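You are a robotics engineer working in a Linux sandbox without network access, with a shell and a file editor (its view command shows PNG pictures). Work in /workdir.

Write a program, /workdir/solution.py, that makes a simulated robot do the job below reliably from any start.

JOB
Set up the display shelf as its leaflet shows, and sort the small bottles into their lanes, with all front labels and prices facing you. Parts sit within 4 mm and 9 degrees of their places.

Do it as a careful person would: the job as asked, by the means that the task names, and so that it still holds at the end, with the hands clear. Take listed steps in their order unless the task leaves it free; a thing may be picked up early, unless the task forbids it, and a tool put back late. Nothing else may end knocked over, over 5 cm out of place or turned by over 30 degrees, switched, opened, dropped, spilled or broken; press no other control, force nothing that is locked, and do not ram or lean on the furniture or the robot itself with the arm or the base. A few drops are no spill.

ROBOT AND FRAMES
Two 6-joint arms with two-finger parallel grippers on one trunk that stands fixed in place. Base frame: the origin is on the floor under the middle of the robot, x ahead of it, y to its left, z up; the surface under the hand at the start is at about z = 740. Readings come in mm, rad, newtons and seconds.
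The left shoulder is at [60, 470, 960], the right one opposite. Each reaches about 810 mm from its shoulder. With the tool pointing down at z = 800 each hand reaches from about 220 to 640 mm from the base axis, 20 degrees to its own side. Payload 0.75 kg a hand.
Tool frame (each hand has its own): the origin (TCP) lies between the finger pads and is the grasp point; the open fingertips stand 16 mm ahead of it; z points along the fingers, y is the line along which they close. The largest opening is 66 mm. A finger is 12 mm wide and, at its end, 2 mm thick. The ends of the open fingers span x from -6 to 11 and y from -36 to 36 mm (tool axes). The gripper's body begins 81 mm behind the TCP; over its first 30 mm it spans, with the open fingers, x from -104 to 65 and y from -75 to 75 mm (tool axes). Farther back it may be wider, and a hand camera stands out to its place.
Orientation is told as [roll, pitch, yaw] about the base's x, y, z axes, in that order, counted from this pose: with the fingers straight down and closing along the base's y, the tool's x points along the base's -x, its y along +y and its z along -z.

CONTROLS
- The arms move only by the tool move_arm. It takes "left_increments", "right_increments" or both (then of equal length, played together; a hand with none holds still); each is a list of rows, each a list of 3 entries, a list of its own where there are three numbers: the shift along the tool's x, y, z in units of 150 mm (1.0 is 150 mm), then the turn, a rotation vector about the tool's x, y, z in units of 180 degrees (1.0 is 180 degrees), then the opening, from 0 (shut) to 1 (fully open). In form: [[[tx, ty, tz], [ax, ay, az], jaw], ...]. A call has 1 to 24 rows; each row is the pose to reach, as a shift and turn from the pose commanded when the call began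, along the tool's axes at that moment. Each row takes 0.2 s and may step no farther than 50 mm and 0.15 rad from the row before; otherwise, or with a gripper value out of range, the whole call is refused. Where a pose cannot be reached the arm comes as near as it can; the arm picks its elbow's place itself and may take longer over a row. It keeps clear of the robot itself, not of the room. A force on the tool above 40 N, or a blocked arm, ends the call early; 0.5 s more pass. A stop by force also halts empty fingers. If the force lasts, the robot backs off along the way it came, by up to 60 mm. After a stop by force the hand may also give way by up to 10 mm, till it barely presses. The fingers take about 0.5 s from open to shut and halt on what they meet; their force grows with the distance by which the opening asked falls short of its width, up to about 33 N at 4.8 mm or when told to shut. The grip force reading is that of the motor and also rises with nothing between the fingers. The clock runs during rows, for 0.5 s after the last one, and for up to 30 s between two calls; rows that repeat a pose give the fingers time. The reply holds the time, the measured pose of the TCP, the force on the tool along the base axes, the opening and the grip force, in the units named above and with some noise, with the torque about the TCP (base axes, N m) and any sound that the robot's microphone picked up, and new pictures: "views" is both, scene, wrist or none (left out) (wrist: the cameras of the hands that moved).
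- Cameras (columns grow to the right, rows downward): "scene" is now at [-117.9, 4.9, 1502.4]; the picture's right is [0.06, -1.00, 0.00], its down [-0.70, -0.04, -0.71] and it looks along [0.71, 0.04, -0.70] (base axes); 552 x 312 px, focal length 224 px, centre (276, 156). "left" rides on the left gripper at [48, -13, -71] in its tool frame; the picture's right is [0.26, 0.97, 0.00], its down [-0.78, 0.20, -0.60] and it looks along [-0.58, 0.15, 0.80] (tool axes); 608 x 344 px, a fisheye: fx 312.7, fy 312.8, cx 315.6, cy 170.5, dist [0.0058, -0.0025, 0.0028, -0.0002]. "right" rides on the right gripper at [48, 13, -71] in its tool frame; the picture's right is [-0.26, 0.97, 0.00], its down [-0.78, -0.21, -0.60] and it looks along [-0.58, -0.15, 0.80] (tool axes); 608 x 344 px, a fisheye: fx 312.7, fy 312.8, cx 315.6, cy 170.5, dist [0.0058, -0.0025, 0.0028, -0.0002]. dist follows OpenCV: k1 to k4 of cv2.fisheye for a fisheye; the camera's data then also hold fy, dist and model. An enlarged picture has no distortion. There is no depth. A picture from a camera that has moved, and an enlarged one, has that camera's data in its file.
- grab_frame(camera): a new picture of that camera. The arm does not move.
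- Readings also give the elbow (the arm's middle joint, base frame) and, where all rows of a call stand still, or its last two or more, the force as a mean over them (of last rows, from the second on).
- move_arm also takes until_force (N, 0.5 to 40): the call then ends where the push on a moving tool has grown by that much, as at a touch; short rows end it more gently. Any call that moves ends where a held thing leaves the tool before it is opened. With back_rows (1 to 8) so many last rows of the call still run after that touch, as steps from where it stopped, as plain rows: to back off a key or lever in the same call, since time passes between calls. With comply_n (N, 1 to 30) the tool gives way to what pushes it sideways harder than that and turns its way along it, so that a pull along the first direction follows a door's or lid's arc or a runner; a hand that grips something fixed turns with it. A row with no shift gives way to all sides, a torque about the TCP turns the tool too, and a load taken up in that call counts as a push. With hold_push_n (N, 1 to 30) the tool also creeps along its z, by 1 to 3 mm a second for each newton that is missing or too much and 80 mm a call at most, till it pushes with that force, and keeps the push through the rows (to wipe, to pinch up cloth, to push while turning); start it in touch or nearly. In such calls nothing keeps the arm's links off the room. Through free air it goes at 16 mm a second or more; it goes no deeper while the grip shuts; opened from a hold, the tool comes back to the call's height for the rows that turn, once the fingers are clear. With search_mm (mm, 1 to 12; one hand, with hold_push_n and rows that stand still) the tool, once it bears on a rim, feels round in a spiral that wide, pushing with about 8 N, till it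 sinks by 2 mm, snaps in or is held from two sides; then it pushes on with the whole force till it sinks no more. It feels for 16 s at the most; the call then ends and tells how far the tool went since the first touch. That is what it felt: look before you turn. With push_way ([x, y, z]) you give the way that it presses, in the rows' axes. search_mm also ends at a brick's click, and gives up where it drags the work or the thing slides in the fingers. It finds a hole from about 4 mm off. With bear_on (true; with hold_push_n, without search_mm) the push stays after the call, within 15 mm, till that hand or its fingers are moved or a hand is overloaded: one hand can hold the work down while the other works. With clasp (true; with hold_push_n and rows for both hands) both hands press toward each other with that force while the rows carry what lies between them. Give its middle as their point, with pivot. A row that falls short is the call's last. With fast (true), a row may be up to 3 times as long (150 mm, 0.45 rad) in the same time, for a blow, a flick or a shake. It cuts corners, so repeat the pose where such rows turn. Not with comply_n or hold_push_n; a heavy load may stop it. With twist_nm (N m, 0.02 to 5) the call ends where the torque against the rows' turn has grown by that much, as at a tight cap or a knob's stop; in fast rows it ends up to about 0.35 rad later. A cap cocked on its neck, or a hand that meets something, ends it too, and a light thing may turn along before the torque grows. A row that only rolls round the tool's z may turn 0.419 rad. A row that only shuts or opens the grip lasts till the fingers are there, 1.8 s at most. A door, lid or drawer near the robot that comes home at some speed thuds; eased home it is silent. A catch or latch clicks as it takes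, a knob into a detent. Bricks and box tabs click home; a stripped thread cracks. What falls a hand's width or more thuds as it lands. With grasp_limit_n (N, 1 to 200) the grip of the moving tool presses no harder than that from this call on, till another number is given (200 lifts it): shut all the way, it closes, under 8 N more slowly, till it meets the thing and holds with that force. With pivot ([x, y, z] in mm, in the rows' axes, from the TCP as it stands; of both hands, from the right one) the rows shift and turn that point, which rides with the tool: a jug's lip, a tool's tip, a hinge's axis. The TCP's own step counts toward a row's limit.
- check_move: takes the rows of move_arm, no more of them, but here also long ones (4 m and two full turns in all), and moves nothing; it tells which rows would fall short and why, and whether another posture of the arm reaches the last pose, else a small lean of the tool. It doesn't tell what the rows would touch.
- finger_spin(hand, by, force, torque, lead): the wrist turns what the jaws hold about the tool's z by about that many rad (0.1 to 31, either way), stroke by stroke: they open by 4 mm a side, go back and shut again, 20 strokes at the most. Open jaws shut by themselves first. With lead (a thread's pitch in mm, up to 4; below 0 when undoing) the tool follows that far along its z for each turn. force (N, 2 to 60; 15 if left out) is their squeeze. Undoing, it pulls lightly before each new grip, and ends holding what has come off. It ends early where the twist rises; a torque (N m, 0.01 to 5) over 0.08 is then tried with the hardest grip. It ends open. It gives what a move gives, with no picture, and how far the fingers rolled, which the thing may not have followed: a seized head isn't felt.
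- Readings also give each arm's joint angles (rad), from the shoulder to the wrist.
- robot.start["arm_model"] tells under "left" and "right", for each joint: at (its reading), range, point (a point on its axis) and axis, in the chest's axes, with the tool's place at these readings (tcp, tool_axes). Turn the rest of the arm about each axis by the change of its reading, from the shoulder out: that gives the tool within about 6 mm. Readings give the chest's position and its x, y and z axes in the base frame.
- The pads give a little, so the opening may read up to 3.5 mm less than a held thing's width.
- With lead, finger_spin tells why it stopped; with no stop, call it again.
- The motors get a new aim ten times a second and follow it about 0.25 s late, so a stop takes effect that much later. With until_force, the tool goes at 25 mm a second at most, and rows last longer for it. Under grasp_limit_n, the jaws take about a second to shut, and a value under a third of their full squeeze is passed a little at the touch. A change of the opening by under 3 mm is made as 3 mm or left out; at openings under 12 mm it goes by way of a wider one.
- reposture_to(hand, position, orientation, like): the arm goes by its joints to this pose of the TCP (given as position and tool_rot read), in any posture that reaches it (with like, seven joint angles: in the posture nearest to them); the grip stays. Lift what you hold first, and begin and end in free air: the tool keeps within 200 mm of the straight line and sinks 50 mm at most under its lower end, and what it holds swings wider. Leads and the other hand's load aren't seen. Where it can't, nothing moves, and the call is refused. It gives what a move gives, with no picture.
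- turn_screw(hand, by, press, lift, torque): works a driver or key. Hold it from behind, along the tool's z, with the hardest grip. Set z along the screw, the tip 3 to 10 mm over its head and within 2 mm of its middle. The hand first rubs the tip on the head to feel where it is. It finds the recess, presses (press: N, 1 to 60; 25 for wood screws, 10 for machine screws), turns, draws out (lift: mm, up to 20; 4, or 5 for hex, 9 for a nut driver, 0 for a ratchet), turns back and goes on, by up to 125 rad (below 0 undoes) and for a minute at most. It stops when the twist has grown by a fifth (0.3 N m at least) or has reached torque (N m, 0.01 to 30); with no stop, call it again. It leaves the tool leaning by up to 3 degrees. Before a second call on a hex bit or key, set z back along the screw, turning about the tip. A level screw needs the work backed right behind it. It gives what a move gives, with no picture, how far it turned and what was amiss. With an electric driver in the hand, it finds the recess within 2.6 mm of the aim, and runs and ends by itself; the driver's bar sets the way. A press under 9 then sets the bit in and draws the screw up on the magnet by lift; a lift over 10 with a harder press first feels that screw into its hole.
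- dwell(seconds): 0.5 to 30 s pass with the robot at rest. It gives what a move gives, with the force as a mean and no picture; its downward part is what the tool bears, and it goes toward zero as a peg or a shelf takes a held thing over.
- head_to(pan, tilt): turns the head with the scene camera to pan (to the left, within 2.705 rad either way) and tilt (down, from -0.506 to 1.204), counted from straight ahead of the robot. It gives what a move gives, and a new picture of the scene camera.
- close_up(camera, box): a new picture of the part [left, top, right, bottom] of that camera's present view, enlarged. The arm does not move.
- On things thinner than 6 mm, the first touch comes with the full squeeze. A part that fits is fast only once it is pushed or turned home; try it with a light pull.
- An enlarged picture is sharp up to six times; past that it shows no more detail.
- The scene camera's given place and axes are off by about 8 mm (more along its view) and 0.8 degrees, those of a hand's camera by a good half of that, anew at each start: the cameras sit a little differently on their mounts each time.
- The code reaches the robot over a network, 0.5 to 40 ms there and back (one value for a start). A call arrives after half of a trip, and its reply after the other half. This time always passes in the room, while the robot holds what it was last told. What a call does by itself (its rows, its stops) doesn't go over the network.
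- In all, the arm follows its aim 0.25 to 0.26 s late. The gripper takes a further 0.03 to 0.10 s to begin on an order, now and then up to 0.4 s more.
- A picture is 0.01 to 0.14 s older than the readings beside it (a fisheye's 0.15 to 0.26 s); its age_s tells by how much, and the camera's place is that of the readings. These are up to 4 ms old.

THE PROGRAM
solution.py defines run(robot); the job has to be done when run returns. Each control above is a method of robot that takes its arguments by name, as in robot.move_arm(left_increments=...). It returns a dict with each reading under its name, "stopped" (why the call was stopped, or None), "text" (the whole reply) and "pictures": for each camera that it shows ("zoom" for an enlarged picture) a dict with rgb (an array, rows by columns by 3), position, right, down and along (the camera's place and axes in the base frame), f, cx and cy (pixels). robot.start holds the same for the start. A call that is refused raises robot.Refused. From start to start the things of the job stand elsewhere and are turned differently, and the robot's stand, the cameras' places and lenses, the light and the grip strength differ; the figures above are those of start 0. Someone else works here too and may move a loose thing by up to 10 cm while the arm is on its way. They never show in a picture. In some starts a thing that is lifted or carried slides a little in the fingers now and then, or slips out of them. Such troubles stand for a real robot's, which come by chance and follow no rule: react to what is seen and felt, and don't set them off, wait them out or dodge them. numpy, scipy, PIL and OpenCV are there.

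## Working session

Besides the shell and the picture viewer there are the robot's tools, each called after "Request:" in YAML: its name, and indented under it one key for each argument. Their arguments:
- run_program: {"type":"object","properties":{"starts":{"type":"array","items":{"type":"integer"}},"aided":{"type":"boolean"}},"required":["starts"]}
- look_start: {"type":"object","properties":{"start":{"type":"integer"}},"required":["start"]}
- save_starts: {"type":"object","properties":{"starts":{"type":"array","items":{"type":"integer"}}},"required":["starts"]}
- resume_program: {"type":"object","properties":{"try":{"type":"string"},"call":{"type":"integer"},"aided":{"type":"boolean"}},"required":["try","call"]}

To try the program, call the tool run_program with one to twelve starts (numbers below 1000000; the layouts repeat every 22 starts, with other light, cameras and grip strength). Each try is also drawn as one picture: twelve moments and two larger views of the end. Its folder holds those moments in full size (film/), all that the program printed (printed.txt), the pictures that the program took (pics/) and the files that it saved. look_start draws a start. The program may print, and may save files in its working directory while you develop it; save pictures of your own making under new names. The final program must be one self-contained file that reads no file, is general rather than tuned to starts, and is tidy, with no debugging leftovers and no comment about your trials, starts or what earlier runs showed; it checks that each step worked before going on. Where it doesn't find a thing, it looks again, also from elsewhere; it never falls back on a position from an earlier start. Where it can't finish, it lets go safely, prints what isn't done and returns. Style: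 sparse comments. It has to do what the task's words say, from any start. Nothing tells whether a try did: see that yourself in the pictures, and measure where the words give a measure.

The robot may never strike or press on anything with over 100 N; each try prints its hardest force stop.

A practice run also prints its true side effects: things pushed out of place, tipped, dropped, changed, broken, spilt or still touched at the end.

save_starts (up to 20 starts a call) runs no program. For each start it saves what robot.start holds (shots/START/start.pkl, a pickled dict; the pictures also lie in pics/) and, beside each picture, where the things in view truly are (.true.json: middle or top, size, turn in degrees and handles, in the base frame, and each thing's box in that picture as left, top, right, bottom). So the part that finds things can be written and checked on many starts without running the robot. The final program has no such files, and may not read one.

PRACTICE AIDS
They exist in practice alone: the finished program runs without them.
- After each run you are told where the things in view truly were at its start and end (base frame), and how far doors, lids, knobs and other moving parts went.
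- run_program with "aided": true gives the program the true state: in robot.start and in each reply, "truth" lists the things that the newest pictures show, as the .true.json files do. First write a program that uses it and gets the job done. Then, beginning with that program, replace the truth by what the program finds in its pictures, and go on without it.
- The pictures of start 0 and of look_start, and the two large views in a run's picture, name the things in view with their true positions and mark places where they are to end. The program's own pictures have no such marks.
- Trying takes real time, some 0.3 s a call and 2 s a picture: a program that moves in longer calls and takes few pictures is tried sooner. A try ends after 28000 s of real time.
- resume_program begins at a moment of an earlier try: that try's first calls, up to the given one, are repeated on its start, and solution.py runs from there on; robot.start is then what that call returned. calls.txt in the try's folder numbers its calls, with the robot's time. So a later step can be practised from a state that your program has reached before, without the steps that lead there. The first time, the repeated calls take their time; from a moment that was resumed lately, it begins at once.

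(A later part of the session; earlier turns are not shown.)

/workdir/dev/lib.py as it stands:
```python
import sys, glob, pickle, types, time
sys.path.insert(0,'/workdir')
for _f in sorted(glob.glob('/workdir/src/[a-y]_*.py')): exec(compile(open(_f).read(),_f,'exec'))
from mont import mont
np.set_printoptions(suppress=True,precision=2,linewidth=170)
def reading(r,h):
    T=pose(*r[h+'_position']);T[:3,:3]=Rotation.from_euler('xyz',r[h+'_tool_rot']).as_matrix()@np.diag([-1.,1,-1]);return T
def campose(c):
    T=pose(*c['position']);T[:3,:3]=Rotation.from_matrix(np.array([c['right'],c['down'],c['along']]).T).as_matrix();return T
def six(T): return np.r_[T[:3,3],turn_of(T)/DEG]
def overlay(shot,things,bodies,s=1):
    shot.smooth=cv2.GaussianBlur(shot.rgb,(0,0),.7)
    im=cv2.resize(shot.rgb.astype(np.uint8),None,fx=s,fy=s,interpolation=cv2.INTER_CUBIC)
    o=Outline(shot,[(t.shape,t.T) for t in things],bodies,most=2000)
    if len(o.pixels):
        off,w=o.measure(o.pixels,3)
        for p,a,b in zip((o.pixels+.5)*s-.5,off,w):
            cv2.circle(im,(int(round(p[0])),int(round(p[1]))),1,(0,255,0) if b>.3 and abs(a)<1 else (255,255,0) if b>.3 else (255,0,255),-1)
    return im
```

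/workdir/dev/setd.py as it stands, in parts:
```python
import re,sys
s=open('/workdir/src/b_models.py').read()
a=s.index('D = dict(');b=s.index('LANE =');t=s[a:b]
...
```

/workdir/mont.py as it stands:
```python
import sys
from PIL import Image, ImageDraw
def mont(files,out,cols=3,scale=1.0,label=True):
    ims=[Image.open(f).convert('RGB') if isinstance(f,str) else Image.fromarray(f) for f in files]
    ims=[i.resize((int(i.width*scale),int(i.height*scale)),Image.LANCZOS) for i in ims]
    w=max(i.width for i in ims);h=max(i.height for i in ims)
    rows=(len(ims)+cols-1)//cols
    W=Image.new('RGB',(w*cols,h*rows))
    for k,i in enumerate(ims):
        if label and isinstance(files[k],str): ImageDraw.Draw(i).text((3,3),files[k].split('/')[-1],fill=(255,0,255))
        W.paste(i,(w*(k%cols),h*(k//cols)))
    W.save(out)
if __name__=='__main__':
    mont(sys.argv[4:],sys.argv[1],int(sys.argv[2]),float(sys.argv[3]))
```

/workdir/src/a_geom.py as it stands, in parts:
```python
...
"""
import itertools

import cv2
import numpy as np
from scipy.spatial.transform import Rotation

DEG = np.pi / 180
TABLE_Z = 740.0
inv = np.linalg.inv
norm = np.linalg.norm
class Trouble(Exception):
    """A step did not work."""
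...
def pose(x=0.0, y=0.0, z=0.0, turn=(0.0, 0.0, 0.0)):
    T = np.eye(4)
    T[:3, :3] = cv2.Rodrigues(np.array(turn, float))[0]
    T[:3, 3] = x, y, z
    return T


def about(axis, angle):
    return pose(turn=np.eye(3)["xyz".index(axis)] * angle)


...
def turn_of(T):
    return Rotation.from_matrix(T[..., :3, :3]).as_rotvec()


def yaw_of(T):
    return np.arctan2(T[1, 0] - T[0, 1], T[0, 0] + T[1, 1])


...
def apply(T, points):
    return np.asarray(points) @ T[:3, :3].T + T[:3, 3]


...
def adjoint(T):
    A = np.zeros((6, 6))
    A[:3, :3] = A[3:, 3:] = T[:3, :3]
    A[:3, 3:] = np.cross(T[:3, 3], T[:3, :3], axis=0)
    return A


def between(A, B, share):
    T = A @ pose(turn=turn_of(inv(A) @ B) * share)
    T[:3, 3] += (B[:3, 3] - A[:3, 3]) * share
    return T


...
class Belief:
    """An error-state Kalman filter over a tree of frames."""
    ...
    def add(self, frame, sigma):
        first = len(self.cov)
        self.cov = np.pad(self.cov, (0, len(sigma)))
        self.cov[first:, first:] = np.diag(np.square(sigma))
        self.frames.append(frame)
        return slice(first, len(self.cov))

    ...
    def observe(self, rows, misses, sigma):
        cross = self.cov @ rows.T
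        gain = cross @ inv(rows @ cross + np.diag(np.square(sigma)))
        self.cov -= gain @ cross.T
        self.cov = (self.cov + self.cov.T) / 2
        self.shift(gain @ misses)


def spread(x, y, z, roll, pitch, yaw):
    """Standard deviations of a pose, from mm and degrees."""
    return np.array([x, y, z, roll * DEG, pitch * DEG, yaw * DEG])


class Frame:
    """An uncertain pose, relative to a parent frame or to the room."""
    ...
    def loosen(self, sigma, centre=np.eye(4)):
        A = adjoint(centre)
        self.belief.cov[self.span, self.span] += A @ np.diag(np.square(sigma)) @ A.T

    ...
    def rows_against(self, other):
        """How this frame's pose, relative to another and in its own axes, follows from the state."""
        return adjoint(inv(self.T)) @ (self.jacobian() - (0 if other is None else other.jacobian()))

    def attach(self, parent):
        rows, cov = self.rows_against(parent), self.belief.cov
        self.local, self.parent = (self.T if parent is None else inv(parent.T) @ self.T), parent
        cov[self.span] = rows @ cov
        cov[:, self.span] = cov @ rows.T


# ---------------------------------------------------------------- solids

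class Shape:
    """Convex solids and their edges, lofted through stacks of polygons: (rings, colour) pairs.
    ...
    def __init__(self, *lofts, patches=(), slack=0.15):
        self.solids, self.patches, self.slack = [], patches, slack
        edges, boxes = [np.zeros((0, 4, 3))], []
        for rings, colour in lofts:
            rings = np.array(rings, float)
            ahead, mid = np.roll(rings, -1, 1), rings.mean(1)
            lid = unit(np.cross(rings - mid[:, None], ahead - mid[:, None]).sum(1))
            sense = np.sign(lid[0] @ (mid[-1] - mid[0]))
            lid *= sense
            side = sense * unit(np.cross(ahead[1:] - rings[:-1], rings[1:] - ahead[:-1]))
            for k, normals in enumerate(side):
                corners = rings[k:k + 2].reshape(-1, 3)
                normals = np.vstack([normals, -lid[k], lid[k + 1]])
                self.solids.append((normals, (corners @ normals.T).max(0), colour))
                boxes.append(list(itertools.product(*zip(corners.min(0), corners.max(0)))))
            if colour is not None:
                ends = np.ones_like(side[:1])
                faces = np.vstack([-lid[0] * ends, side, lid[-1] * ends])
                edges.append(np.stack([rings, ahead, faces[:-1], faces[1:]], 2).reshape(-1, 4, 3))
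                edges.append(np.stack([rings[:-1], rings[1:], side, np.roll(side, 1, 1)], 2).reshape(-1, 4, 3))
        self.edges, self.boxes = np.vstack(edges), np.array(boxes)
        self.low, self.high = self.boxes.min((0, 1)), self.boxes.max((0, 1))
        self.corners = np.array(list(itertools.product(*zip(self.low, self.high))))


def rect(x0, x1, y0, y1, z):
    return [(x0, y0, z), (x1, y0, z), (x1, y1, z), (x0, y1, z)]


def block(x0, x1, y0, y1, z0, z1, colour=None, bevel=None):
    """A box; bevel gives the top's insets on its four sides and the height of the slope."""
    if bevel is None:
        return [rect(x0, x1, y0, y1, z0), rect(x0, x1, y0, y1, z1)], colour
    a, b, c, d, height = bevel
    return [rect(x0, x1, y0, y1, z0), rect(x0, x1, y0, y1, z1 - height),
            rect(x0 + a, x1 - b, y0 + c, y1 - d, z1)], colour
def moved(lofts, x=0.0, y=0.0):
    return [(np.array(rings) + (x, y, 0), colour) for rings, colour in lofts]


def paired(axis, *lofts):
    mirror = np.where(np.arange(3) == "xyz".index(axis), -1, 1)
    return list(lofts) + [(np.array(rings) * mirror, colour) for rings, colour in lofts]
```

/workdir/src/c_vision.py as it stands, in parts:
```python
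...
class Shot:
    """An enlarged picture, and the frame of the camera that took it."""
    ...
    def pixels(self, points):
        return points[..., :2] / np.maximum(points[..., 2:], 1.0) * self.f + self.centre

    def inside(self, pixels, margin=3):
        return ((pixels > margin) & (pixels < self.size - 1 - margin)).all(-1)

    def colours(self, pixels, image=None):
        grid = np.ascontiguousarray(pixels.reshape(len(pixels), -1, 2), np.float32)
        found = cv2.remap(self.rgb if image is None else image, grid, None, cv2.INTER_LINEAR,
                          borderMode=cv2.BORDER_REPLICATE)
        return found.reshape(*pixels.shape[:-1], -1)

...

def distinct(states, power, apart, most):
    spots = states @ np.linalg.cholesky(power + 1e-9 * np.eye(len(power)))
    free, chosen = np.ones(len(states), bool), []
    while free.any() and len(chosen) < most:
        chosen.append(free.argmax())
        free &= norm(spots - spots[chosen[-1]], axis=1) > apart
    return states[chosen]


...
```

View /workdir/m.png

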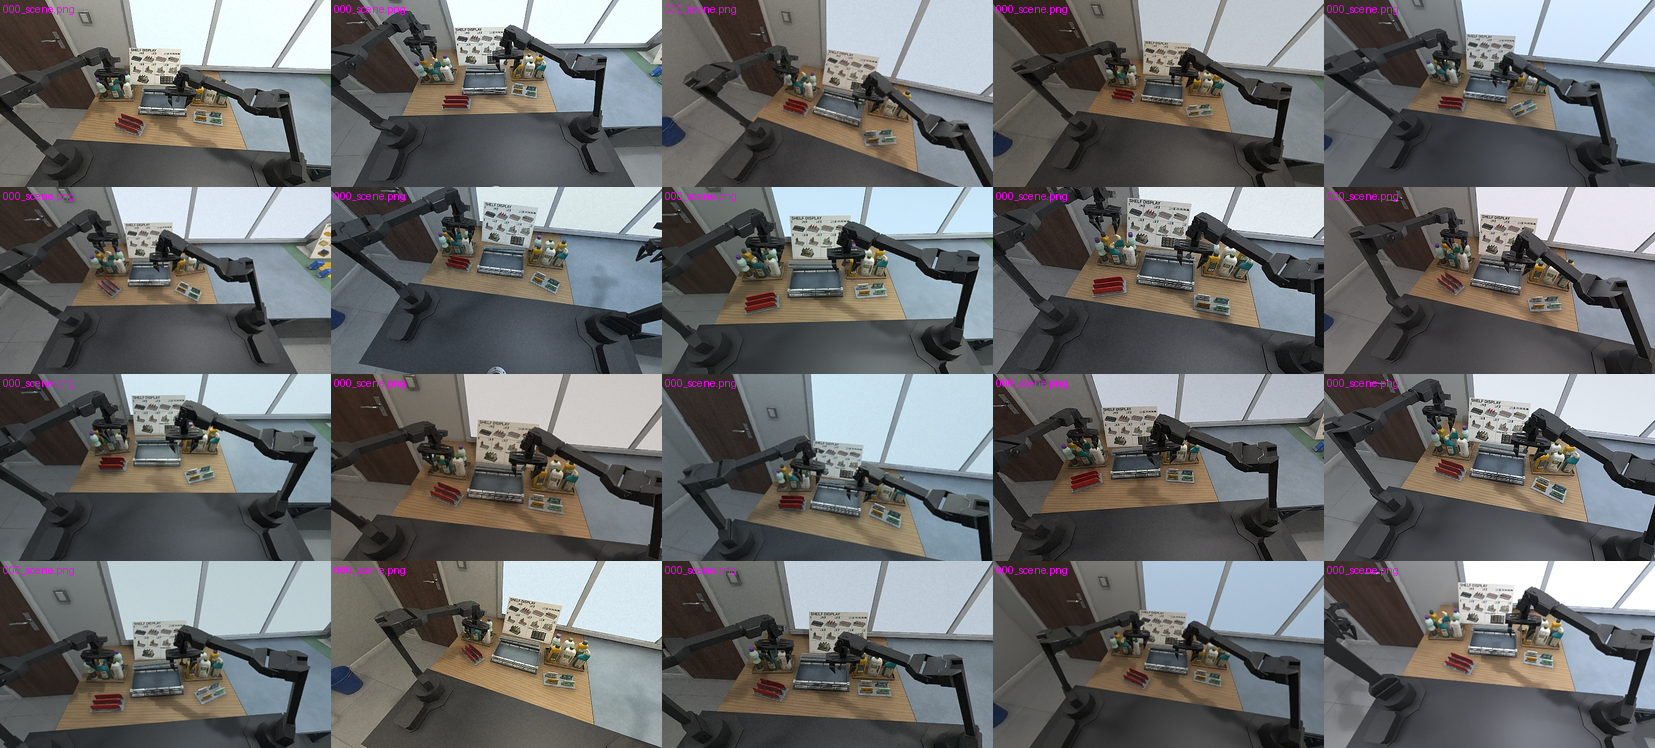

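View /workdir/m1.png

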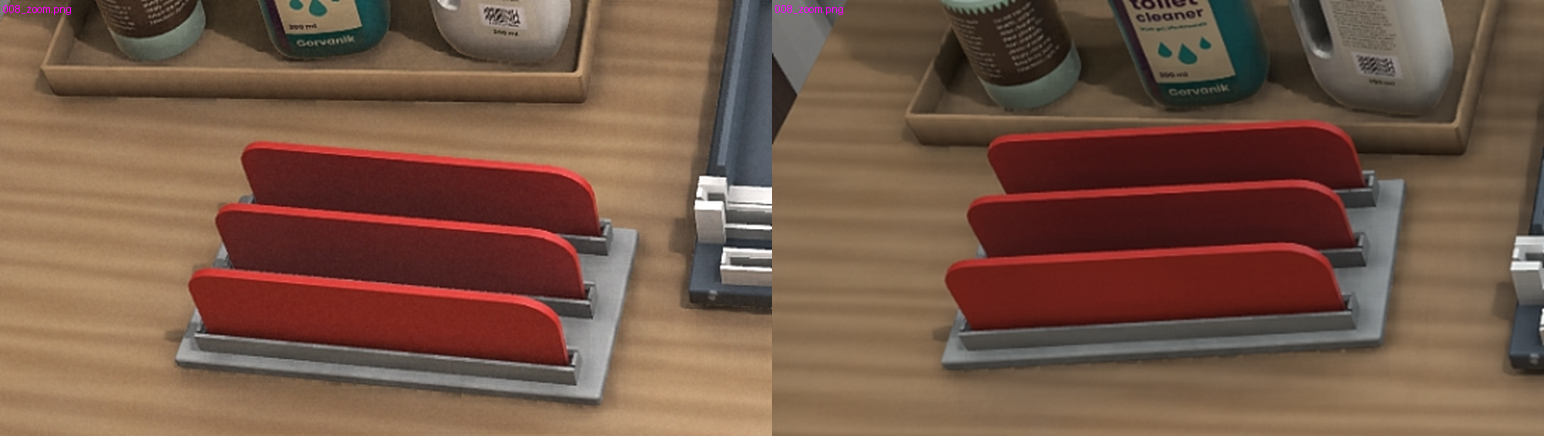

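```bash
cd /workdir/dev && rm -f ../m*.png && python3 - <<'EOF'
from lib import *
ims=[]
for S in(3,8,1):
    log=pickle.load(open(f'/workdir/runs/006_start{S}/log.pkl','rb'));sT,cT,Ts,out=pickle.load(open(f'loc{S}.pkl','rb'))
    cam=Frame(Belief(),cT,np.ones(6));s=Shot(log[7][2]['pictures']['zoom'],cam)
    y,z=np.meshgrid(np.arange(90,-90,-.25),np.arange(62,10,-.25))
    ims.append(s.colours(s.pixels(apply(inv(cT)@Ts[3],np.stack([y*0-2,y,z],-1)))).astype(np.uint8))
    if S==3:
        st=log[0][2];c=st['pictures']['scene']
        s=Shot(log[11][2]['pictures']['zoom'],cam)
        for uv in [(956,963),(1571,992),(1521,1418),(947,1386)]:
            p=np.array([(uv[0]-828)/1.5,(uv[1]-936)/1.5]);print(p)
        P=np.array([(0,210,297),(0,-210,297),(0,-210,0),(0,210,0)],float);uv=(np.array([(956,963),(1571,992),(1521,1418),(947,1386)])-[828,936])/1.5
        ok,r,t=cv2.solvePnP(P,(uv-s.centre)/s.f,np.eye(3),None,flags=cv2.SOLVEPNP_IPPE);print(six(inv(sT)@cT@pose(*t.ravel(),r.ravel())))
mont(ims,'/workdir/m.png',2)
EOF
```

```text
[85.33 18.  ]
[495.33  37.33]
[462.   321.33]
[ 79.33 300.  ]
[305.45   2.61   6.32   0.2   28.37  -1.92]
```

View /workdir/m.png

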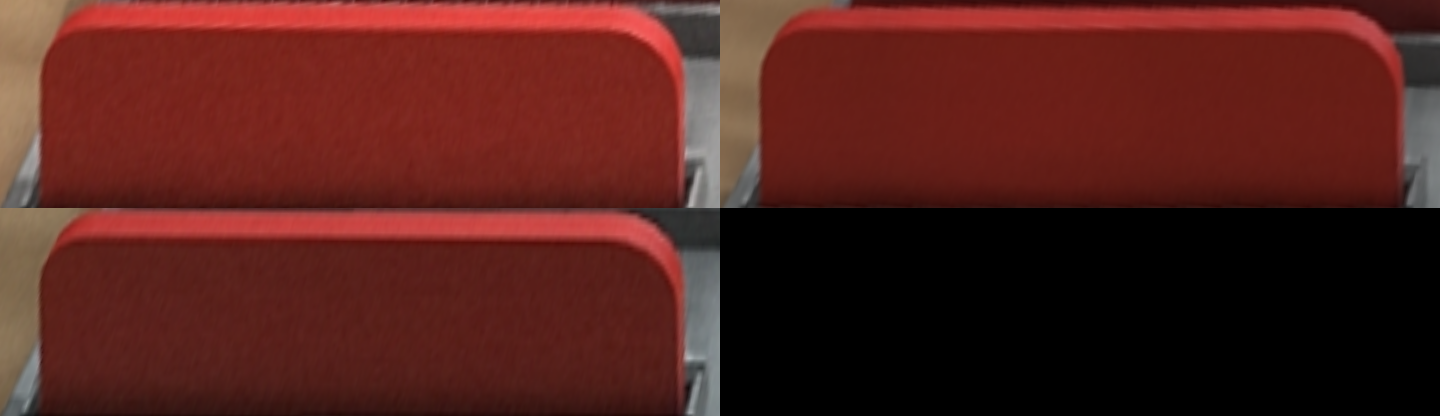

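```bash
cd /workdir
cp src/b_models.py dev/b_models_param.py
python3 - <<'EOF'
import re
s=open('src/a_geom.py').read()
s=s.replace('''import itertools

import cv2
import numpy as np
''','''import itertools
import time
from dataclasses import dataclass

import cv2
import numpy as np
from scipy.optimize import linear_sum_assignment
from scipy.sparse.csgraph import dijkstra
''')
s=s.replace('''    return np.arctan2(T[1, 0] - T[0, 1], T[0, 0] + T[1, 1])''','''    return np.arctan2(T[..., 1, 0] - T[..., 0, 1], T[..., 0, 0] + T[..., 1, 1])''')
s=s.replace('''def between(A, B, share):
    T = A @ pose(turn=turn_of(inv(A) @ B) * share)
    T[:3, 3] += (B[:3, 3] - A[:3, 3]) * share
    return T
''','''def between(A, B, shares):
    poses = np.tile(A, (len(shares), 1, 1))
    poses[:, :3, :3] = A[:3, :3] @ Rotation.from_rotvec(np.outer(shares, turn_of(inv(A) @ B))).as_matrix()
    poses[:, :3, 3] += np.outer(shares, B[:3, 3] - A[:3, 3])
    return poses


def apart(A, B):
    """The distance and the angle between poses."""
    cosine = ((A[..., :3, :3] * B[..., :3, :3]).sum((-1, -2)) - 1) / 2
    return norm(A[..., :3, 3] - B[..., :3, 3], axis=-1), np.arccos(np.clip(cosine, -1, 1))
''')
i=s.index('\n    def attach(self, parent):');j=s.index('\n\n# ---------------------------------------------------------------- solids')
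s=s[:i]+'''
    def pin(self, other, local, sigma):
        """Takes in that this frame stands at a pose relative to another, as a slot or a floor makes it."""
        miss = inv(self.T) @ (local if other is None else other.T @ local)
        self.belief.observe(self.rows_against(other), np.r_[miss[:3, 3], turn_of(miss)], sigma)
'''+s[j:]
s=s.replace('''        edges, boxes = [np.zeros((0, 4, 3))], []''','''        edges, painted, boxes = [], [], []''')
i=s.index('            if colour is not None:');j=s.index('\n\ndef rect(')
s=s[:i]+'''            ends = np.ones_like(side[:1])
            faces = np.vstack([-lid[0] * ends, side, lid[-1] * ends])
            edges.append(np.vstack([np.stack([rings, ahead, faces[:-1], faces[1:]], 2),
                                    np.stack([rings[:-1], rings[1:], side, np.roll(side, 1, 1)], 2)]).reshape(-1, 4, 3))
            painted += [colour is not None] * len(edges[-1])
        edges = np.vstack(edges)
        self.edges, self.boxes = edges[painted], np.array(boxes)
        self.low, self.high = self.boxes.min((0, 1)), self.boxes.max((0, 1))
        self.corners = np.array(list(itertools.product(*zip(self.low, self.high))))
        most = max(len(offsets) for _, offsets, _ in self.solids)
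        self.planes = np.stack([np.resize(np.c_[normals, offsets], (most, 4)) for normals, offsets, _ in self.solids], 1)
        wire = np.vstack([edges[:, 0]] + [np.linspace(a, b, int(norm(b - a) / 6) + 2) for a, b in edges[:, :2]])
        self.wire = wire[np.unique(wire // 8, axis=0, return_index=True)[1]]

    def distance(self, points):
        """How far the points are from the surface, at the least."""
        planes = self.planes.astype(np.float32)
        return (planes[..., :3] @ points.T.astype(np.float32) - planes[..., 3:]).max(0).min(0)
'''+s[j:]
open('src/a_geom.py','w').write(s)
s=open('src/c_vision.py').read()
s=s.replace('def distinct(states, power, apart, most):','def distinct(states, power, gap, most):').replace('axis=1) > apart','axis=1) > gap')
open('src/c_vision.py','w').write(s)
EOF
cat > src/b_models.py <<'EOF'


# ---------------------------------------------------------------- models of the things
# A thing's own axes: origin under its middle, front toward -x, y to the left, z up.
# The shelf's origin lies on the table under the middle of the guard's slot.

WOOD, CARD, SLATE, WHITE = (150, 116, 86), (146, 112, 80), (84, 92, 106), (228, 224, 222)
GREY, GLASS, RED, BLACK = (150, 150, 152), (196, 200, 206), (196, 44, 42), (4, 4, 4)
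TEAL, AMBER, MINT, IVORY = (20, 120, 130), (225, 150, 20), (180, 220, 200), (232, 222, 210)
CREAM, STEEL, PURPLE, GREEN, BROWN = (240, 212, 175), (80, 92, 94), (135, 80, 190), (105, 130, 55), (95, 68, 54)

LANE, DECK, STAND_FLOOR, SLOT_DEPTH = 78.0, 16.6, 8.1, 12.0
LANES = LANE * np.array([1.5, 0.5, -0.5, -1.5])
TICKET_X, DIVIDER_X, BOTTLE_XS = -25.0, 86.8, (134.7, 86.8, 38.9)
FINGER_X = 3.6
DOWN = about("y", np.pi)


def pocket(x, y, width, length, floor, colour):
    """A slot along y with a lead-in; width and length are halves of its inside."""
    top, wall, bevel = floor + SLOT_DEPTH - 0.1, 3.15, 1.25
    return moved(paired("x", block(width, width + wall, -length - wall, length + wall, floor, top, colour,
                                   (bevel, 0, 0, 0, 3)))
                 + paired("y", block(-width, width, length, length + wall, floor, top, colour, (0, 0, bevel, 0, 3))),
                 x, y)


def shelf_shape():
    lofts = [block(-34.6, 173.3, -167.4, 167.4, 1.1, DECK, SLATE), block(168.1, 171.6, -154.1, 154.1, DECK, 51.1, SLATE)]
    lofts += paired("y", block(9.2, 171.6, 154.1, 157.8, DECK, 51.1, SLATE),
                    block(-2.5, 2.5, 162.0, 166.2, DECK, 42.5, WHITE, (0, 0, 1.85, 0, 3)),
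                    *paired("x", block(2.5, 9.1, 154.0, 166.2, DECK, 42.5, WHITE, (1.85, 0, 0, 0, 3))))
    lofts += paired("x", block(2.5, 5.65, -154.0, 154.0, DECK, 24.5, WHITE, (1.4, 0, 0, 0, 2.5)))
    for y in LANES:
        lofts += pocket(TICKET_X, y, 2.45, 32.55, DECK, WHITE)
        right, left = (-154.1 if y < -LANE else y - 36.55), (154.1 if y > LANE else y + 36.55)
        bevel = (0, 0, 1.4 * (y > -LANE), 1.4 * (y < LANE), 2.5)
        lofts += [block(x0, x1, right, left, DECK, 28.5, WHITE, bevel) for x0, x1 in ((6.1, 15.1), (158.8, 168.1))]
    return Shape(*lofts)


def stand_shape(depth, width, length, slots):
    lofts = [block(-depth, depth, -width, width, 0, STAND_FLOOR, GREY)]
    for x, y in slots:
        lofts += pocket(x, y, 3.0, length / 2 + 1, STAND_FLOOR, GREY)
    return Shape(*lofts, slack=0.3)


def tray_shape(depth=81.0, width=134.0, height=24.0):
    return Shape(block(-depth, depth, -width, width, 0, 4, CARD),
                 *paired("x", block(depth - 3, depth, -width, width, 0, height, CARD)),
                 *paired("y", block(-depth, depth, width - 3, width, 0, height, CARD)), slack=1.0)


def plate_shape(length, height, low_radius, top_radius, colour):
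    outline = []
    for k, radius in enumerate((low_radius, low_radius, top_radius, top_radius)):
        y, z = (length / 2 - radius) * (1, -1, -1, 1)[k], (radius, height - radius)[k > 1]
        for angle in -np.pi / 2 * (k + np.linspace(0, 1, 2 + int(radius ** 0.6))):
            outline.append((y + radius * np.cos(angle), z + radius * np.sin(angle)))
    return Shape(([[(x, y, z) for y, z in outline] for x in (-2, 2)], colour))


def turned(colour, *sections):
    """A loft through sections: (z, radius) or (z, half depth, half width, y of the middle, squareness)."""
    angles = np.arange(20) * np.pi / 10
    rings = []
    for z, depth, *rest in sections:
        width, middle, power = rest or (depth, 0, 2)
        x, y = np.cos(angles), np.sin(angles)
        size = (np.abs(x) ** power + np.abs(y) ** power) ** (-1 / power)
        rings.append(np.c_[depth * x * size, middle + width * y * size, np.full(len(x), z)])
    return rings, colour


def finger_shape(opening):
    y = opening / 2
    tip, waist = rect(-1.4, 8.7, y - 0.1, y + 0.9, 15.8), rect(-16.0, 17.05, y + 3.9, y + 20.05, -26.05)
    root = [waist, rect(-27, 32, y + 6, y + 26, -44), rect(-29, 34, y + 7, y + 30, -54), rect(-22, 28, y + 7, y + 30, -76)]
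    return Shape(*paired("y", ([tip, waist], BLACK), (root, None)))


PALM = Shape(block(-24, 26, -78, 78, -102, -74), block(-36, 36, -36, 36, -225, -102), block(36, 66, -28, 28, -100, -66),
             ([rect(-116, -58, -24, 24, -102), rect(-116, -30, -24, 24, -124), rect(-80, -30, -24, 24, -148)], None))
LINK = Shape(block(-45, 45, -40, 40, -35, 335))
PLATFORM = Shape(block(-300, 130, -600, 600, 0, 895))
SHELF, TRAY = shelf_shape(), tray_shape()
LEAFLET_PAGE = pose(z=6) @ about("y", 28.5 * DEG)
LEAFLET = Shape((apply(LEAFLET_PAGE, block(0, 2, -210, 210, 0, 297)[0]), IVORY), slack=1.5)


@dataclass(eq=False)
class Kind:
    """A sort of part: how it looks, how it is held, and what is printed on it."""
    name: str
    shape: Shape
    grasps: np.ndarray
    costs: np.ndarray
    thickness: float
    mass: float
    reversible: bool = False
    cap: np.ndarray = None
    label: np.ndarray = None


def plate(name, shape, mass, offsets, leans=(0,), reversible=False):
    """Plates are pinched near the top edge; a lean out of their plane is a last resort for reach."""
    grasps, costs = [], []
    for offset, tilt, spin, lean in itertools.product(offsets, range(-70, 71, 10), (-90, 90), leans):
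        grasps.append(pose(0, offset, shape.high[2] - 11) @ about("y", lean * DEG) @ about("x", tilt * DEG)
                      @ about("z", spin * DEG) @ DOWN @ pose(-FINGER_X, 0, -7))
        costs.append((offset / 70) ** 2 + (tilt / 55) ** 2 + abs(lean) / 3)
    return Kind(name, shape, np.array(grasps), np.array(costs), 4.0, mass, reversible)


def bottle(name, lofts, cap, thickness, mass, label, patches=(), spins=range(0, 360, 15)):
    """Bottles are held by the cap, whose middle is given, with the tool spun round it and tilted."""
    grasps, costs = [], []
    for spin, tilt in itertools.product(spins, (-35, -20, 0, 15, 28, 38, 46, 54, 62, 70)):
        grasps.append(pose(*cap) @ about("z", spin * DEG) @ about("y", -tilt * DEG) @ DOWN @ pose(-FINGER_X, 0, -7))
        costs.append((tilt / 50) ** 2)
    return Kind(name, Shape(*lofts, patches=patches, slack=0.4), np.array(grasps), np.array(costs), thickness, mass,
                cap=np.array(cap, float), label=label)


DIVIDER = plate("divider", plate_shape(160, 55, 2, 14.5, RED), 0.04, (-50, -25, 0, 25, 50), reversible=True)
GUARD = plate("front guard", plate_shape(322, 40, 0.5, 0.5, GLASS), 0.06, np.arange(-4, 5) * 34,
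              range(-24, 25, 4), reversible=True)
TICKETS = {name: plate(name + " ticket", plate_shape(64, 46, 0.5, 0.5, colour), 0.01, (-18, 0, 18))
           for name, colour in (("toilet", TEAL), ("bathroom", AMBER), ("bleach", (150, 220, 165)), ("floor", IVORY))}
STANDS = {"divider stand": (44.8, 95.3, 160, [(-34, 0), (0, 0), (34, 0)]),
          "guard stand": (25.0, 174.4, 322, [(0, 0)]),
          "ticket stand": (44.6, 94.9, 64, list(itertools.product((-24, 24), (-48, 48))))}
EOF
cat > src/b_products.py <<'EOF'

BOTTLES = {
    "toilet": bottle(
        "toilet cleaner",
        [turned(TEAL, (0, 17, 28, 0, 3), (6, 20, 31, 0, 3), (105, 19, 28, 0, 3), (122, 17, 25, 2, 2.6), (136, 11, 11, 9.7, 2)),
         turned(CREAM, (136, 12, 12, 9.7, 2), (149, 12, 12, 9.7, 2)),
         turned(CREAM, (149, 9, 9, 9.7, 2), (157, 7, 9, 6, 2), (170, 3, 4, -11, 2))],
        (0, 9.7, 145), 24, 0.22, None, spins=[a + b for a in (90, 270) for b in range(-45, 46, 15)]),
    "bathroom": bottle(
        "bathroom cleaner",
        [turned(AMBER, (0, 16, 27, 0, 3.5), (6, 19, 30, 0, 3.5), (25, 19, 30, 0, 3.5), (60, 19, 26, 0, 3.5), (105, 19, 26, 0, 3.5), (122, 19, 30, 0, 3.5), (136, 18, 28, 0, 3), (147, 13, 14, 0, 2)),
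         turned(STEEL, (147, 15), (170, 13.5))],
        (0, 0, 160), 28, 0.22, None),
    "bleach": bottle(
        "bleach",
        [turned(MINT, (0, 20), (5, 23.5), (72, 23.5), (82, 20), (95, 17), (108, 17), (120, 23), (140, 23), (152, 19), (163, 11)),
         turned(PURPLE, (163, 13), (186, 13))],
        (0, 0, 176), 26, 0.25, None, patches=[((-30, -30, 12), (30, 30, 68), BROWN)]),
    "floor": bottle(
        "floor cleaner",
        [turned(WHITE, (0, 17, 28, 0, 3), (8, 20.5, 32.5, 0, 3), (125, 20, 31, 0, 3), (141, 17, 25, 0, 2.6), (151, 12, 12, 0, 2)),
         turned(GREEN, (151, 12.5), (171, 12.5))],
        (0, 0, 162), 25, 0.25, None)}
EOF
cat > src/d_kin.py <<'EOF'


# ---------------------------------------------------------------- arms

UPPER_ARM, FOREARM, TOOL, ELBOW_CRANK = 305.9, 300.0, 199.7, 0.1958
FULL_OPENING = 66.0


class Chain:
    """One arm, from its shoulder: base turn, shoulder, elbow and a spherical wrist."""

    def __init__(self, model):
        self.sense = model["axis"][0][2]
        self.low, self.high = np.delete(model["range"], 2, axis=0).T + [[0.01], [-0.01]]
        self.low[2], self.low[4] = ELBOW_CRANK + 0.12, 0.15

    def forward(self, q):
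        """The poses of the upper arm, the forearm and the tool, and each joint's screw."""
        upper = about("z", self.sense * q[0]) @ about("y", q[1] + ELBOW_CRANK)
        fore = upper @ pose(z=UPPER_ARM) @ about("y", q[2] - ELBOW_CRANK)
        wrist = fore @ pose(z=FOREARM) @ about("z", self.sense * q[3])
        tool = wrist @ about("y", q[4]) @ about("z", self.sense * q[5]) @ pose(z=TOOL)
        points = np.array([T[:3, 3] for T in (upper, upper, fore, wrist, wrist, wrist)])
        axes = np.array([(0, 0, self.sense), upper[:3, 1], upper[:3, 1],
                         self.sense * fore[:3, 2], wrist[:3, 1], self.sense * tool[:3, 2]])
        return upper, fore, tool, np.c_[np.cross(points, axes), axes]

    def inverse(self, tools):
        """Joint angles for a stack of poses, with the elbow up and the wrist bent down."""
        x, y, z = (tools[:, :3, 3] - TOOL * tools[:, :3, 2]).T
        out, heading = np.hypot(x, y), np.arctan2(y, x)
        bend = np.arccos(np.clip((out ** 2 + z ** 2 - UPPER_ARM ** 2 - FOREARM ** 2) / (2 * UPPER_ARM * FOREARM), -1, 1))
        upper = np.arctan2(out, z) - np.arctan2(FOREARM * np.sin(bend), UPPER_ARM + FOREARM * np.cos(bend))
        forearm = Rotation.from_euler("ZY", np.c_[heading, upper + bend]).as_matrix()
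        M = forearm.transpose(0, 2, 1) @ tools[:, :3, :3]
        return np.c_[self.sense * heading, upper - ELBOW_CRANK, bend + ELBOW_CRANK,
                     self.sense * np.arctan2(M[:, 1, 2], M[:, 0, 2]), np.arccos(np.clip(M[:, 2, 2], -1, 1)),
                     self.sense * np.arctan2(M[:, 2, 1], -M[:, 2, 0])]


class JointErrors(Frame):
    """What each joint's true angle has over its reading: a zero error, and a give under the load."""

    def nudge(self, step):
        self.local = self.local + step.reshape(2, 6)


class Hand(Frame):
    """A gripper's true pose: the read joints, their errors, and a small rest that changes as it moves."""
    REST = spread(0.4, 0.4, 0.4, 0.1, 0.1, 0.1)

    def __init__(self, belief, chain, shoulder):
        self.chain, self.q, self.load = chain, np.zeros(6), np.zeros(6)
        self.base = Frame(belief, shoulder, spread(5, 5, 3, 0.3, 0.3, 0.1))
        self.errors = JointErrors(belief, np.zeros((2, 6)), DEG * np.array([0.7, 0.7, 0.7, 2.2, 2.2, 2.2] + 6 * [0.15]))
        super().__init__(belief, np.eye(4), self.REST)

    @property
    def offsets(self):
        return self.errors.local[0] + self.errors.local[1] * self.load

    @property
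    def T(self):
        return self.base.T @ self.chain.forward(self.q + self.offsets)[2] @ self.local

    def jacobian(self):
        J = super().jacobian() + self.base.jacobian()
        screws = adjoint(self.base.T) @ self.chain.forward(self.q + self.offsets)[3].T
        J[:, self.errors.span] = np.c_[screws, screws * self.load]
        return J

    def follow(self, q, load):
        kept = np.exp(-0.02 - 2 * np.abs(q - self.q).max())
        self.q, self.load, self.local = q, load, between(np.eye(4), self.local, [kept])[0]
        self.belief.cov[self.span] *= kept
        self.belief.cov[:, self.span] *= kept
        self.loosen(self.REST * np.sqrt(1 - kept ** 2))


def camera_pose(picture):
    axes = np.array([picture["right"], picture["down"], picture["along"]]).T
    return pose(*picture["position"], turn=Rotation.from_matrix(axes).as_rotvec())


class Arm:
    """Moves a hand's true pose along straight lines, making up for the soft joints' sag and friction."""
    STIFFNESS = np.array([80, 80, 80, 20, 10, 10])

    def __init__(self, robot, side, belief):
        start, model = robot.start, robot.start["arm_model"][side]
        self.robot, self.side, self.chain = robot, side, Chain(model)
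        self.shoulder = pose(*np.add(model["point"][1], np.round(start["chest position"])))
        self.hand = Hand(belief, self.chain, self.shoulder)
        self.held, self.width, self.opening = None, np.inf, FULL_OPENING
        self.read(start)
        self.command = self.reading
        self.camera = Frame(belief, inv(self.reading) @ camera_pose(start["pictures"][side]),
                            spread(3, 3, 6, 0.35, 0.35, 0.35), self.hand, name=side)
        self.rest = pose(250, np.sign(self.shoulder[1, 3]) * 540, 1080) @ DOWN
        self.lag = np.array([[0, -14, -5, 0, -1, 0], [3, 12, 8, 3, 4, 3]]).T / 1000
        self.lag_cov = np.tile(np.diag([0.005, 0.003]) ** 2, (6, 1, 1))
        self.way = np.zeros(6)

    def read(self, reply):
        turn = Rotation.from_euler("xyz", reply[self.side + "_tool_rot"]).as_rotvec()
        self.reading = pose(*reply[self.side + "_position"], turn=turn) @ DOWN
        if abs(reply[self.side + "_grip_width"] - self.width) > 0.05:
            self.width = reply[self.side + "_grip_width"]
            self.hand.shape = finger_shape(self.width)
        q = self.chain.inverse((inv(self.shoulder) @ self.reading)[None])[0]
        self.hand.follow(q, self.load(q))

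    def load(self, q):
        """The held thing's torque on each joint, in N m."""
        if self.held is None:
            return np.zeros(6)
        _, _, tool, screws = self.chain.forward(q)
        weight = np.array([0, 0, -0.00981 * self.held.kind.mass])
        return screws @ np.r_[weight, np.cross(apply(tool @ self.held.local, (0, 0, 0.42 * self.held.shape.high[2])), weight)]

    def bodies(self):
        upper, fore, _, _ = self.chain.forward(self.hand.q)
        return [(PALM, self.hand.T), (LINK, self.shoulder @ upper), (LINK, self.shoulder @ fore)]

    def solve(self, poses):
        """The joint readings for these true poses, and the least room that they leave to a joint's limit."""
        q = self.chain.inverse(inv(self.hand.base.T) @ poses @ inv(self.hand.local)) - self.hand.offsets
        return q, (np.minimum(q - self.chain.low, self.chain.high - q) * (1, 1, 0.4, 1, 1, 1)).min(1)

    def call(self, name, **arguments):
        try:
            reply = getattr(self.robot, name)(**arguments)
        except self.robot.Refused as refusal:
            raise Trouble(f"the {self.side} arm refused a move: {refusal}") from None
        self.read(reply)
        if reply["stopped"] or "out of reach" in reply["text"]:
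            self.command = self.reading
            raise Trouble(f"the {self.side} arm stopped: {reply['stopped'] or 'out of reach'}")

    def send(self, commands):
        rows, last = [], self.command
        for command in commands:
            distance, angle = apart(last, command)
            count = int(max(distance / 48, angle / 0.145)) + 1
            rows, last = rows + list(between(last, command, np.arange(1, count + 1) / count)), command
        for first in range(0, len(rows), 24):
            steps = inv(self.command) @ rows[first:first + 24]
            increments = [[(step[:3, 3] / 150).tolist(), (turn_of(step) / np.pi).tolist(), self.opening / FULL_OPENING]
                          for step in steps]
            self.call("move_arm", **{self.side + "_increments": increments})
            self.command = rows[first:first + 24][-1]

    def go(self, goal, pace=1.0, free=True):
        """One eased straight move. A move in free air also teaches how far each joint trails its command."""
        start, before = self.hand.T, self.hand.q
        distance, angle = apart(start, goal)
        span = max(distance / 38, angle / 0.125) / pace
        if span > 19:
            self.go(between(start, goal, [0.5])[0], pace, free)
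            return self.go(goal, pace, free)
        count = int(np.ceil(span + 3 if span > 3 else 2 * np.sqrt(3 * span))) + 1
        speeds = np.minimum(np.minimum(np.arange(count) + 0.7, np.arange(count)[::-1] + 0.1), 3)
        path, room = self.solve(between(start, goal, np.cumsum(speeds) / speeds.sum()))
        if room[-1] < -0.046:
            raise Trouble(f"the {self.side} arm cannot reach its aim")
        commands = []
        for q, step in zip(path, np.diff(path, axis=0, prepend=[before])):
            self.way = np.clip(self.way + step / 0.001, -1, 1)
            aim = q + self.lag[:, 0] + self.lag[:, 1] * self.way - self.load(q) / self.STIFFNESS
            commands.append(self.shoulder @ self.chain.forward(np.clip(aim, self.chain.low, self.chain.high))[2])
        self.send(commands)
        if free:
            self.learn(np.clip(path[-1], self.chain.low, self.chain.high) - self.hand.q, np.abs(path[-1] - before).max())

    def learn(self, miss, travel):
        self.lag_cov += np.diag([0.0012 ** 2 + 0.003 ** 2 * min(travel, 1), 0.0003 ** 2])
        row = np.c_[np.ones(6), self.way]
        cross = np.einsum("jab,jb->ja", self.lag_cov, row)
        gain = cross / ((cross * row).sum(1, keepdims=True) + 0.003 ** 2)
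        self.lag += gain * np.clip(miss, -0.03, 0.03)[:, None]
        self.lag_cov -= gain[:, :, None] * cross[:, None]

    def grip(self, opening):
        self.opening = float(opening)
        self.send([self.command])

    def anchor(self):
        """Commands the present pose outright, so that the increments count from a known pose again."""
        aim = self.reading
        self.call("reposture_to", hand=self.side, position=aim[:3, 3].tolist(),
                  orientation=Rotation.from_matrix((aim @ DOWN)[:3, :3]).as_euler("xyz").tolist(),
                  like=np.insert(self.hand.q, 2, 0).tolist())
        self.command = aim
EOF
cd dev && python3 -c "
from lib import *
for n,s in [('palm',PALM),('fing',finger_shape(40)),('link',LINK),('shelf',SHELF)]+[(k,b.shape) for k,b in BOTTLES.items()]: print(n,len(s.wire),s.planes.shape)
t=time.time();finger_shape(30);print(time.time()-t,len(GUARD.grasps))"
```

```text
palm 390 (6, 5, 4)
fing 226 (6, 8, 4)
link 264 (6, 1, 4)
shelf 970 (6, 68, 4)
toilet 367 (22, 7, 4)
bathroom 428 (22, 8, 4)
bleach 372 (22, 10, 4)
floor 388 (22, 5, 4)
0.0028285980224609375 3510
```

```bash
cd /workdir && cat > src/e_plan.py <<'EOF'


# ---------------------------------------------------------------- planning

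@dataclass(eq=False)
class Seat:
    """Where a part can stand: in a holder, or on the table. Its approach is a list of offsets, far to near."""
    holder: Frame
    local: np.ndarray
    approach: list
    play: np.ndarray

    @property
    def T(self):
        return self.at((0, 0, 0))

    def at(self, offset):
        return (np.eye(4) if self.holder is None else self.holder.T) @ pose(*offset) @ self.local

    def turned(self, angle):
        return Seat(self.holder, self.local @ about("z", angle), self.approach, self.play)


def clearance(poses, points, obstacles, far=25.0):
    """For each pose, the least gap from the points that it carries to the table and the obstacles."""
    cloud = points @ poses[:, :3, :3].transpose(0, 2, 1) + poses[:, None, :3, 3]
    low, high = cloud.min(1), cloud.max(1)
    gaps = np.minimum(low[:, 2] - TABLE_Z, far)
    for shape, T in obstacles:
        box = apply(T, shape.corners)
        near, beyond = box.min(0) - far, box.max(0) + far
        for k in np.flatnonzero(((high > near) & (low < beyond)).all(1) & (gaps > 0)):
            close = cloud[k][((cloud[k] > near) & (cloud[k] < beyond)).all(1)]
            if len(close):
                gaps[k] = min(gaps[k], shape.distance(apply(inv(T), close)).min())
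    return gaps


def arm_gaps(arm, poses, points, obstacles, far=25.0):
    """The same for a hand with its forearm; minus infinity where the arm cannot take the pose."""
    q, room = arm.solve(poses)
    fore = poses @ pose(z=-TOOL)
    fore[:, :3, :3] = Rotation.from_euler("ZY", np.c_[arm.chain.sense * q[:, 0], q[:, 1] + q[:, 2]]).as_matrix()
    gaps = np.minimum(clearance(poses, np.vstack([PALM.wire, points]), obstacles, far),
                      clearance(fore @ pose(z=-FOREARM), LINK.wire, obstacles, far))
    return np.where(room > 0, gaps, -np.inf)


def raised(T, heights):
    return np.array([pose(z=height) @ T for height in heights])


def find_path(arm, start, goal, points, obstacles, margin, level=False):
    """Straight moves from above the start to above the goal, by a roadmap whose edges are checked lazily."""
    rng, heights = np.random.default_rng(2), np.array([0, 28, 48, 75, 110, 160, 205])
    ends = arm.solve(np.array([start, goal]))[0]
    vias = []
    for share in rng.uniform(-0.1, 1.1, 70).clip(0, 1):
        via = arm.chain.forward(ends[0] + share * (ends[1] - ends[0]))[2]
        if level:
            via = about("z", yaw_of(via @ inv(goal))) @ goal
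        via[:3, 3] = start[:3, 3] + share * (goal - start)[:3, 3] + rng.uniform((-220, -90, 10), (30, 90, 220))
        vias.append(via)
    nodes = np.vstack([raised(start, heights), raised(goal, heights), vias])
    rise, drop = np.full((2, len(nodes)), np.inf)
    rise[:len(heights)] = drop[len(heights):2 * len(heights)] = heights + 1 + 60 * (heights > 0)
    usable = arm_gaps(arm, nodes, points, obstacles, margin) >= margin
    nodes, q = nodes[usable], arm.solve(nodes)[0][usable]
    distance, angle = apart(nodes[:, None], nodes)
    length = distance + 130 * angle
    costs = np.pad(np.where(np.abs(q[:, None] - q).max(2) < 3.6, length + 120, np.inf), (0, 2), constant_values=np.inf)
    costs[-2, :-2], costs[:-2, -1] = rise[usable], drop[usable]
    cleared = set()
    for _ in range(150):
        before = dijkstra(costs, indices=len(nodes), return_predecessors=True)[1]
        if before[-1] < 0:
            break
        chain = [before[-1]]
        while before[chain[0]] != len(nodes):
            chain.insert(0, before[chain[0]])
        for edge in set(zip(chain, chain[1:])) - cleared:
            poses = between(*nodes[list(edge)], np.linspace(0, 1, int(length[edge] / 12) + 3))
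            joints, room = arm.solve(poses)
            if room.min() <= 0 or np.abs(np.diff(joints, axis=0)).max() > 0.3 or any(
                    arm_gaps(arm, poses[k::3], points, obstacles, margin).min() < margin for k in range(3)):
                costs[edge] = costs[edge[::-1]] = np.inf
                break
            cleared.add(edge)
        else:
            return list(nodes[chain])
    return None


def approach_opening(kind):
    return kind.thickness + (14 if kind.cap is None else 24)


def reach_costs(arm, kind, T, heights):
    """What each grasp costs at a pose, by the room that it leaves the joints there and on the way up."""
    room = np.array([arm.solve(lifted @ kind.grasps)[1] for lifted in raised(T, heights)])
    least = room[:2].min(0)
    return np.where(least > 0.015, 0.1 / np.maximum(least, 0.015), np.inf) + kind.costs / 2 + 0.3 * (room < 0).sum(0)


def grasp_cost(arm, kind, T, grasp, obstacles):
    """The extra cost of a tight spot; infinite if the hand would touch anything but the part's grip."""
    own = clearance((pose(z=2 * TABLE_Z) @ grasp)[None], np.vstack([PALM.wire, finger_shape(kind.thickness + 8).wire]),
                    [(kind.shape, pose(z=2 * TABLE_Z))], 3)[0]
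    gap = arm_gaps(arm, raised(T @ grasp, (0, 20)), finger_shape(approach_opening(kind)).wire, obstacles, 16).min()
    return 10 / gap - 10 / 16 if own > 1.5 and gap > 3.5 else np.inf


@dataclass
class Hop:
    """One hand's carry of a part to a seat."""
    arm: Arm
    grasp: np.ndarray
    seat: Seat
    final: bool
    cost: float


def plan_hop(arms, part, goals, relays, obstacles):
    """The first hop of the cheapest way to one of the goals, with up to two changes of grip on relay seats."""
    kind, seats = part.kind, [None] + goals + relays
    places = [part.T] + [seat.T for seat in seats[1:]]
    lifts = [(0, 30) if kind.cap is None else (0, 48, 110, 160, 205)] + [(0, seat.approach[0][2]) for seat in seats[1:]]
    costs = np.array([[reach_costs(arm, kind, T, heights) for arm in arms] for T, heights in zip(places, lifts)])
    costs = costs.reshape(len(places), -1)
    detours = np.array([apart(T, places[0])[0] + apart(T, places[1])[0] for T in places]) / 500
    checked, tried = np.isinf(costs), 0
    while tried < 25:
        holding, stages = [costs[0]], []
        for _ in range(3):
            stages.append((holding[-1] + costs).min(1) + detours + 4)
            holding.append((stages[-1][:, None] + costs)[1 + len(goals):].min(0, initial=np.inf))
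        totals = np.array(stages)[:, 1:1 + len(goals)]
        if np.isinf(totals.min()):
            break
        last, place = np.add(np.unravel_index(totals.argmin(), totals.shape), (0, 1))
        used = []
        for stage in range(last, -1, -1):
            choice = (holding[stage] + costs[place]).argmin()
            used.append((place, choice))
            place = stage and (stages[stage - 1] + costs[:, choice])[1 + len(goals):].argmin() + 1 + len(goals)
            used.append((place, choice))
        place, choice = next((pair for pair in used if not checked[pair]), used[-2])
        arm, grasp = arms[choice // len(kind.grasps)], kind.grasps[choice % len(kind.grasps)]
        if not checked[place, choice]:
            costs[place, choice] += grasp_cost(arm, kind, places[place], grasp, obstacles)
            checked[place, choice] = True
        elif carry_path(arm, kind, part.T @ grasp, grasp, seats[place], obstacles, 12):
            return Hop(arm, grasp, seats[place], last == 0, totals.min())
        else:
            alike = np.tile(apart(kind.grasps, grasp)[1] < 20 * DEG, len(arms))
            costs[0, alike] += 0.4
            costs[0, choice], tried = np.inf, tried + 1
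    return None


def carry_path(arm, kind, start, grasp, seat, obstacles, margin):
    points = np.vstack([finger_shape(kind.thickness).wire, apply(inv(grasp), kind.shape.wire)])
    return find_path(arm, start, seat.at(seat.approach[0]) @ grasp, points, obstacles, margin, level=True)
EOF
python3 - <<'EOF'
s=open('/workdir/src/b_models.py').read()
s=s.replace('def finger_shape(opening):','@functools.lru_cache(maxsize=64)\ndef finger_shape(opening):')
open('/workdir/src/b_models.py','w').write(s)
s=open('/workdir/src/a_geom.py').read()
s=s.replace('import itertools\n','import functools\nimport itertools\n')
open('/workdir/src/a_geom.py','w').write(s)
EOF
python3 - <<'EOF'
import json,glob
for S in range(22):
    d={}
    for f in glob.glob(f'/workdir/shots/{S}/pics/*.true.json'):
        j=json.load(open(f)); j=j if isinstance(j,list) else j.get('things',j)
        for t in j: d[(t['name'],tuple(t['centre']))]=t
    g=[t for t in d.values() if t['name']=='front guard'][0]
    print(S,len(d),g['centre'],g['yaw'],[t['centre'][:2] for t in d.values() if t['name']=='small bleach bottle'])
EOF
```

```text
0 16 [679.0, 77.0, 768.0] -88.0 [[573.0, 516.0], [660.0, 344.0]]
1 16 [644.0, 61.0, 768.0] -94.0 [[524.0, 525.0], [601.0, 348.0]]
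2 16 [637.0, 179.0, 768.0] -89.0 [[539.0, 603.0], [596.0, 419.0]]
3 16 [637.0, -8.0, 768.0] -93.0 [[520.0, 421.0], [605.0, 249.0]]
4 16 [642.0, 86.0, 768.0] -84.0 [[537.0, 521.0], [612.0, 344.0]]
5 16 [643.0, 139.0, 768.0] -95.0 [[542.0, 573.0], [594.0, 388.0]]
6 16 [647.0, 118.0, 768.0] -90.0 [[527.0, 532.0], [603.0, 355.0]]
7 16 [641.0, 58.0, 768.0] -86.0 [[541.0, 516.0], [636.0, 348.0]]
8 16 [633.0, 15.0, 768.0] -92.0 [[544.0, 442.0], [616.0, 264.0]]
9 16 [652.0, 99.0, 768.0] -92.0 [[557.0, 515.0], [640.0, 341.0]]
10 16 [638.0, 66.0, 768.0] -88.0 [[518.0, 481.0], [599.0, 306.0]]
11 16 [655.0, 121.0, 768.0] -89.0 [[529.0, 548.0], [595.0, 367.0]]
12 16 [682.0, 80.0, 768.0] -89.0 [[571.0, 501.0], [674.0, 339.0]]
13 16 [639.0, 67.0, 768.0] -91.0 [[564.0, 493.0], [631.0, 312.0]]
14 16 [640.0, 60.0, 768.0] -86.0 [[523.0, 494.0], [634.0, 337.0]]
15 16 [688.0, 143.0, 768.0] -85.0 [[579.0, 558.0], [659.0, 383.0]]
16 16 [653.0, 69.0, 768.0] -92.0 [[544.0, 493.0], [623.0, 318.0]]
17 16 [652.0, 22.0, 768.0] -87.0 [[562.0, 457.0], [622.0, 274.0]]
18 16 [692.0, 133.0, 768.0] -87.0 [[605.0, 563.0], [682.0, 387.0]]
19 16 [644.0, 63.0, 768.0] -90.0 [[523.0, 486.0], [615.0, 317.0]]
20 16 [625.0, 83.0, 768.0] -90.0 [[517.0, 512.0], [614.0, 345.0]]
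21 16 [635.0, 15.0, 768.0] -87.0 [[547.0, 441.0], [625.0, 265.0]]
```

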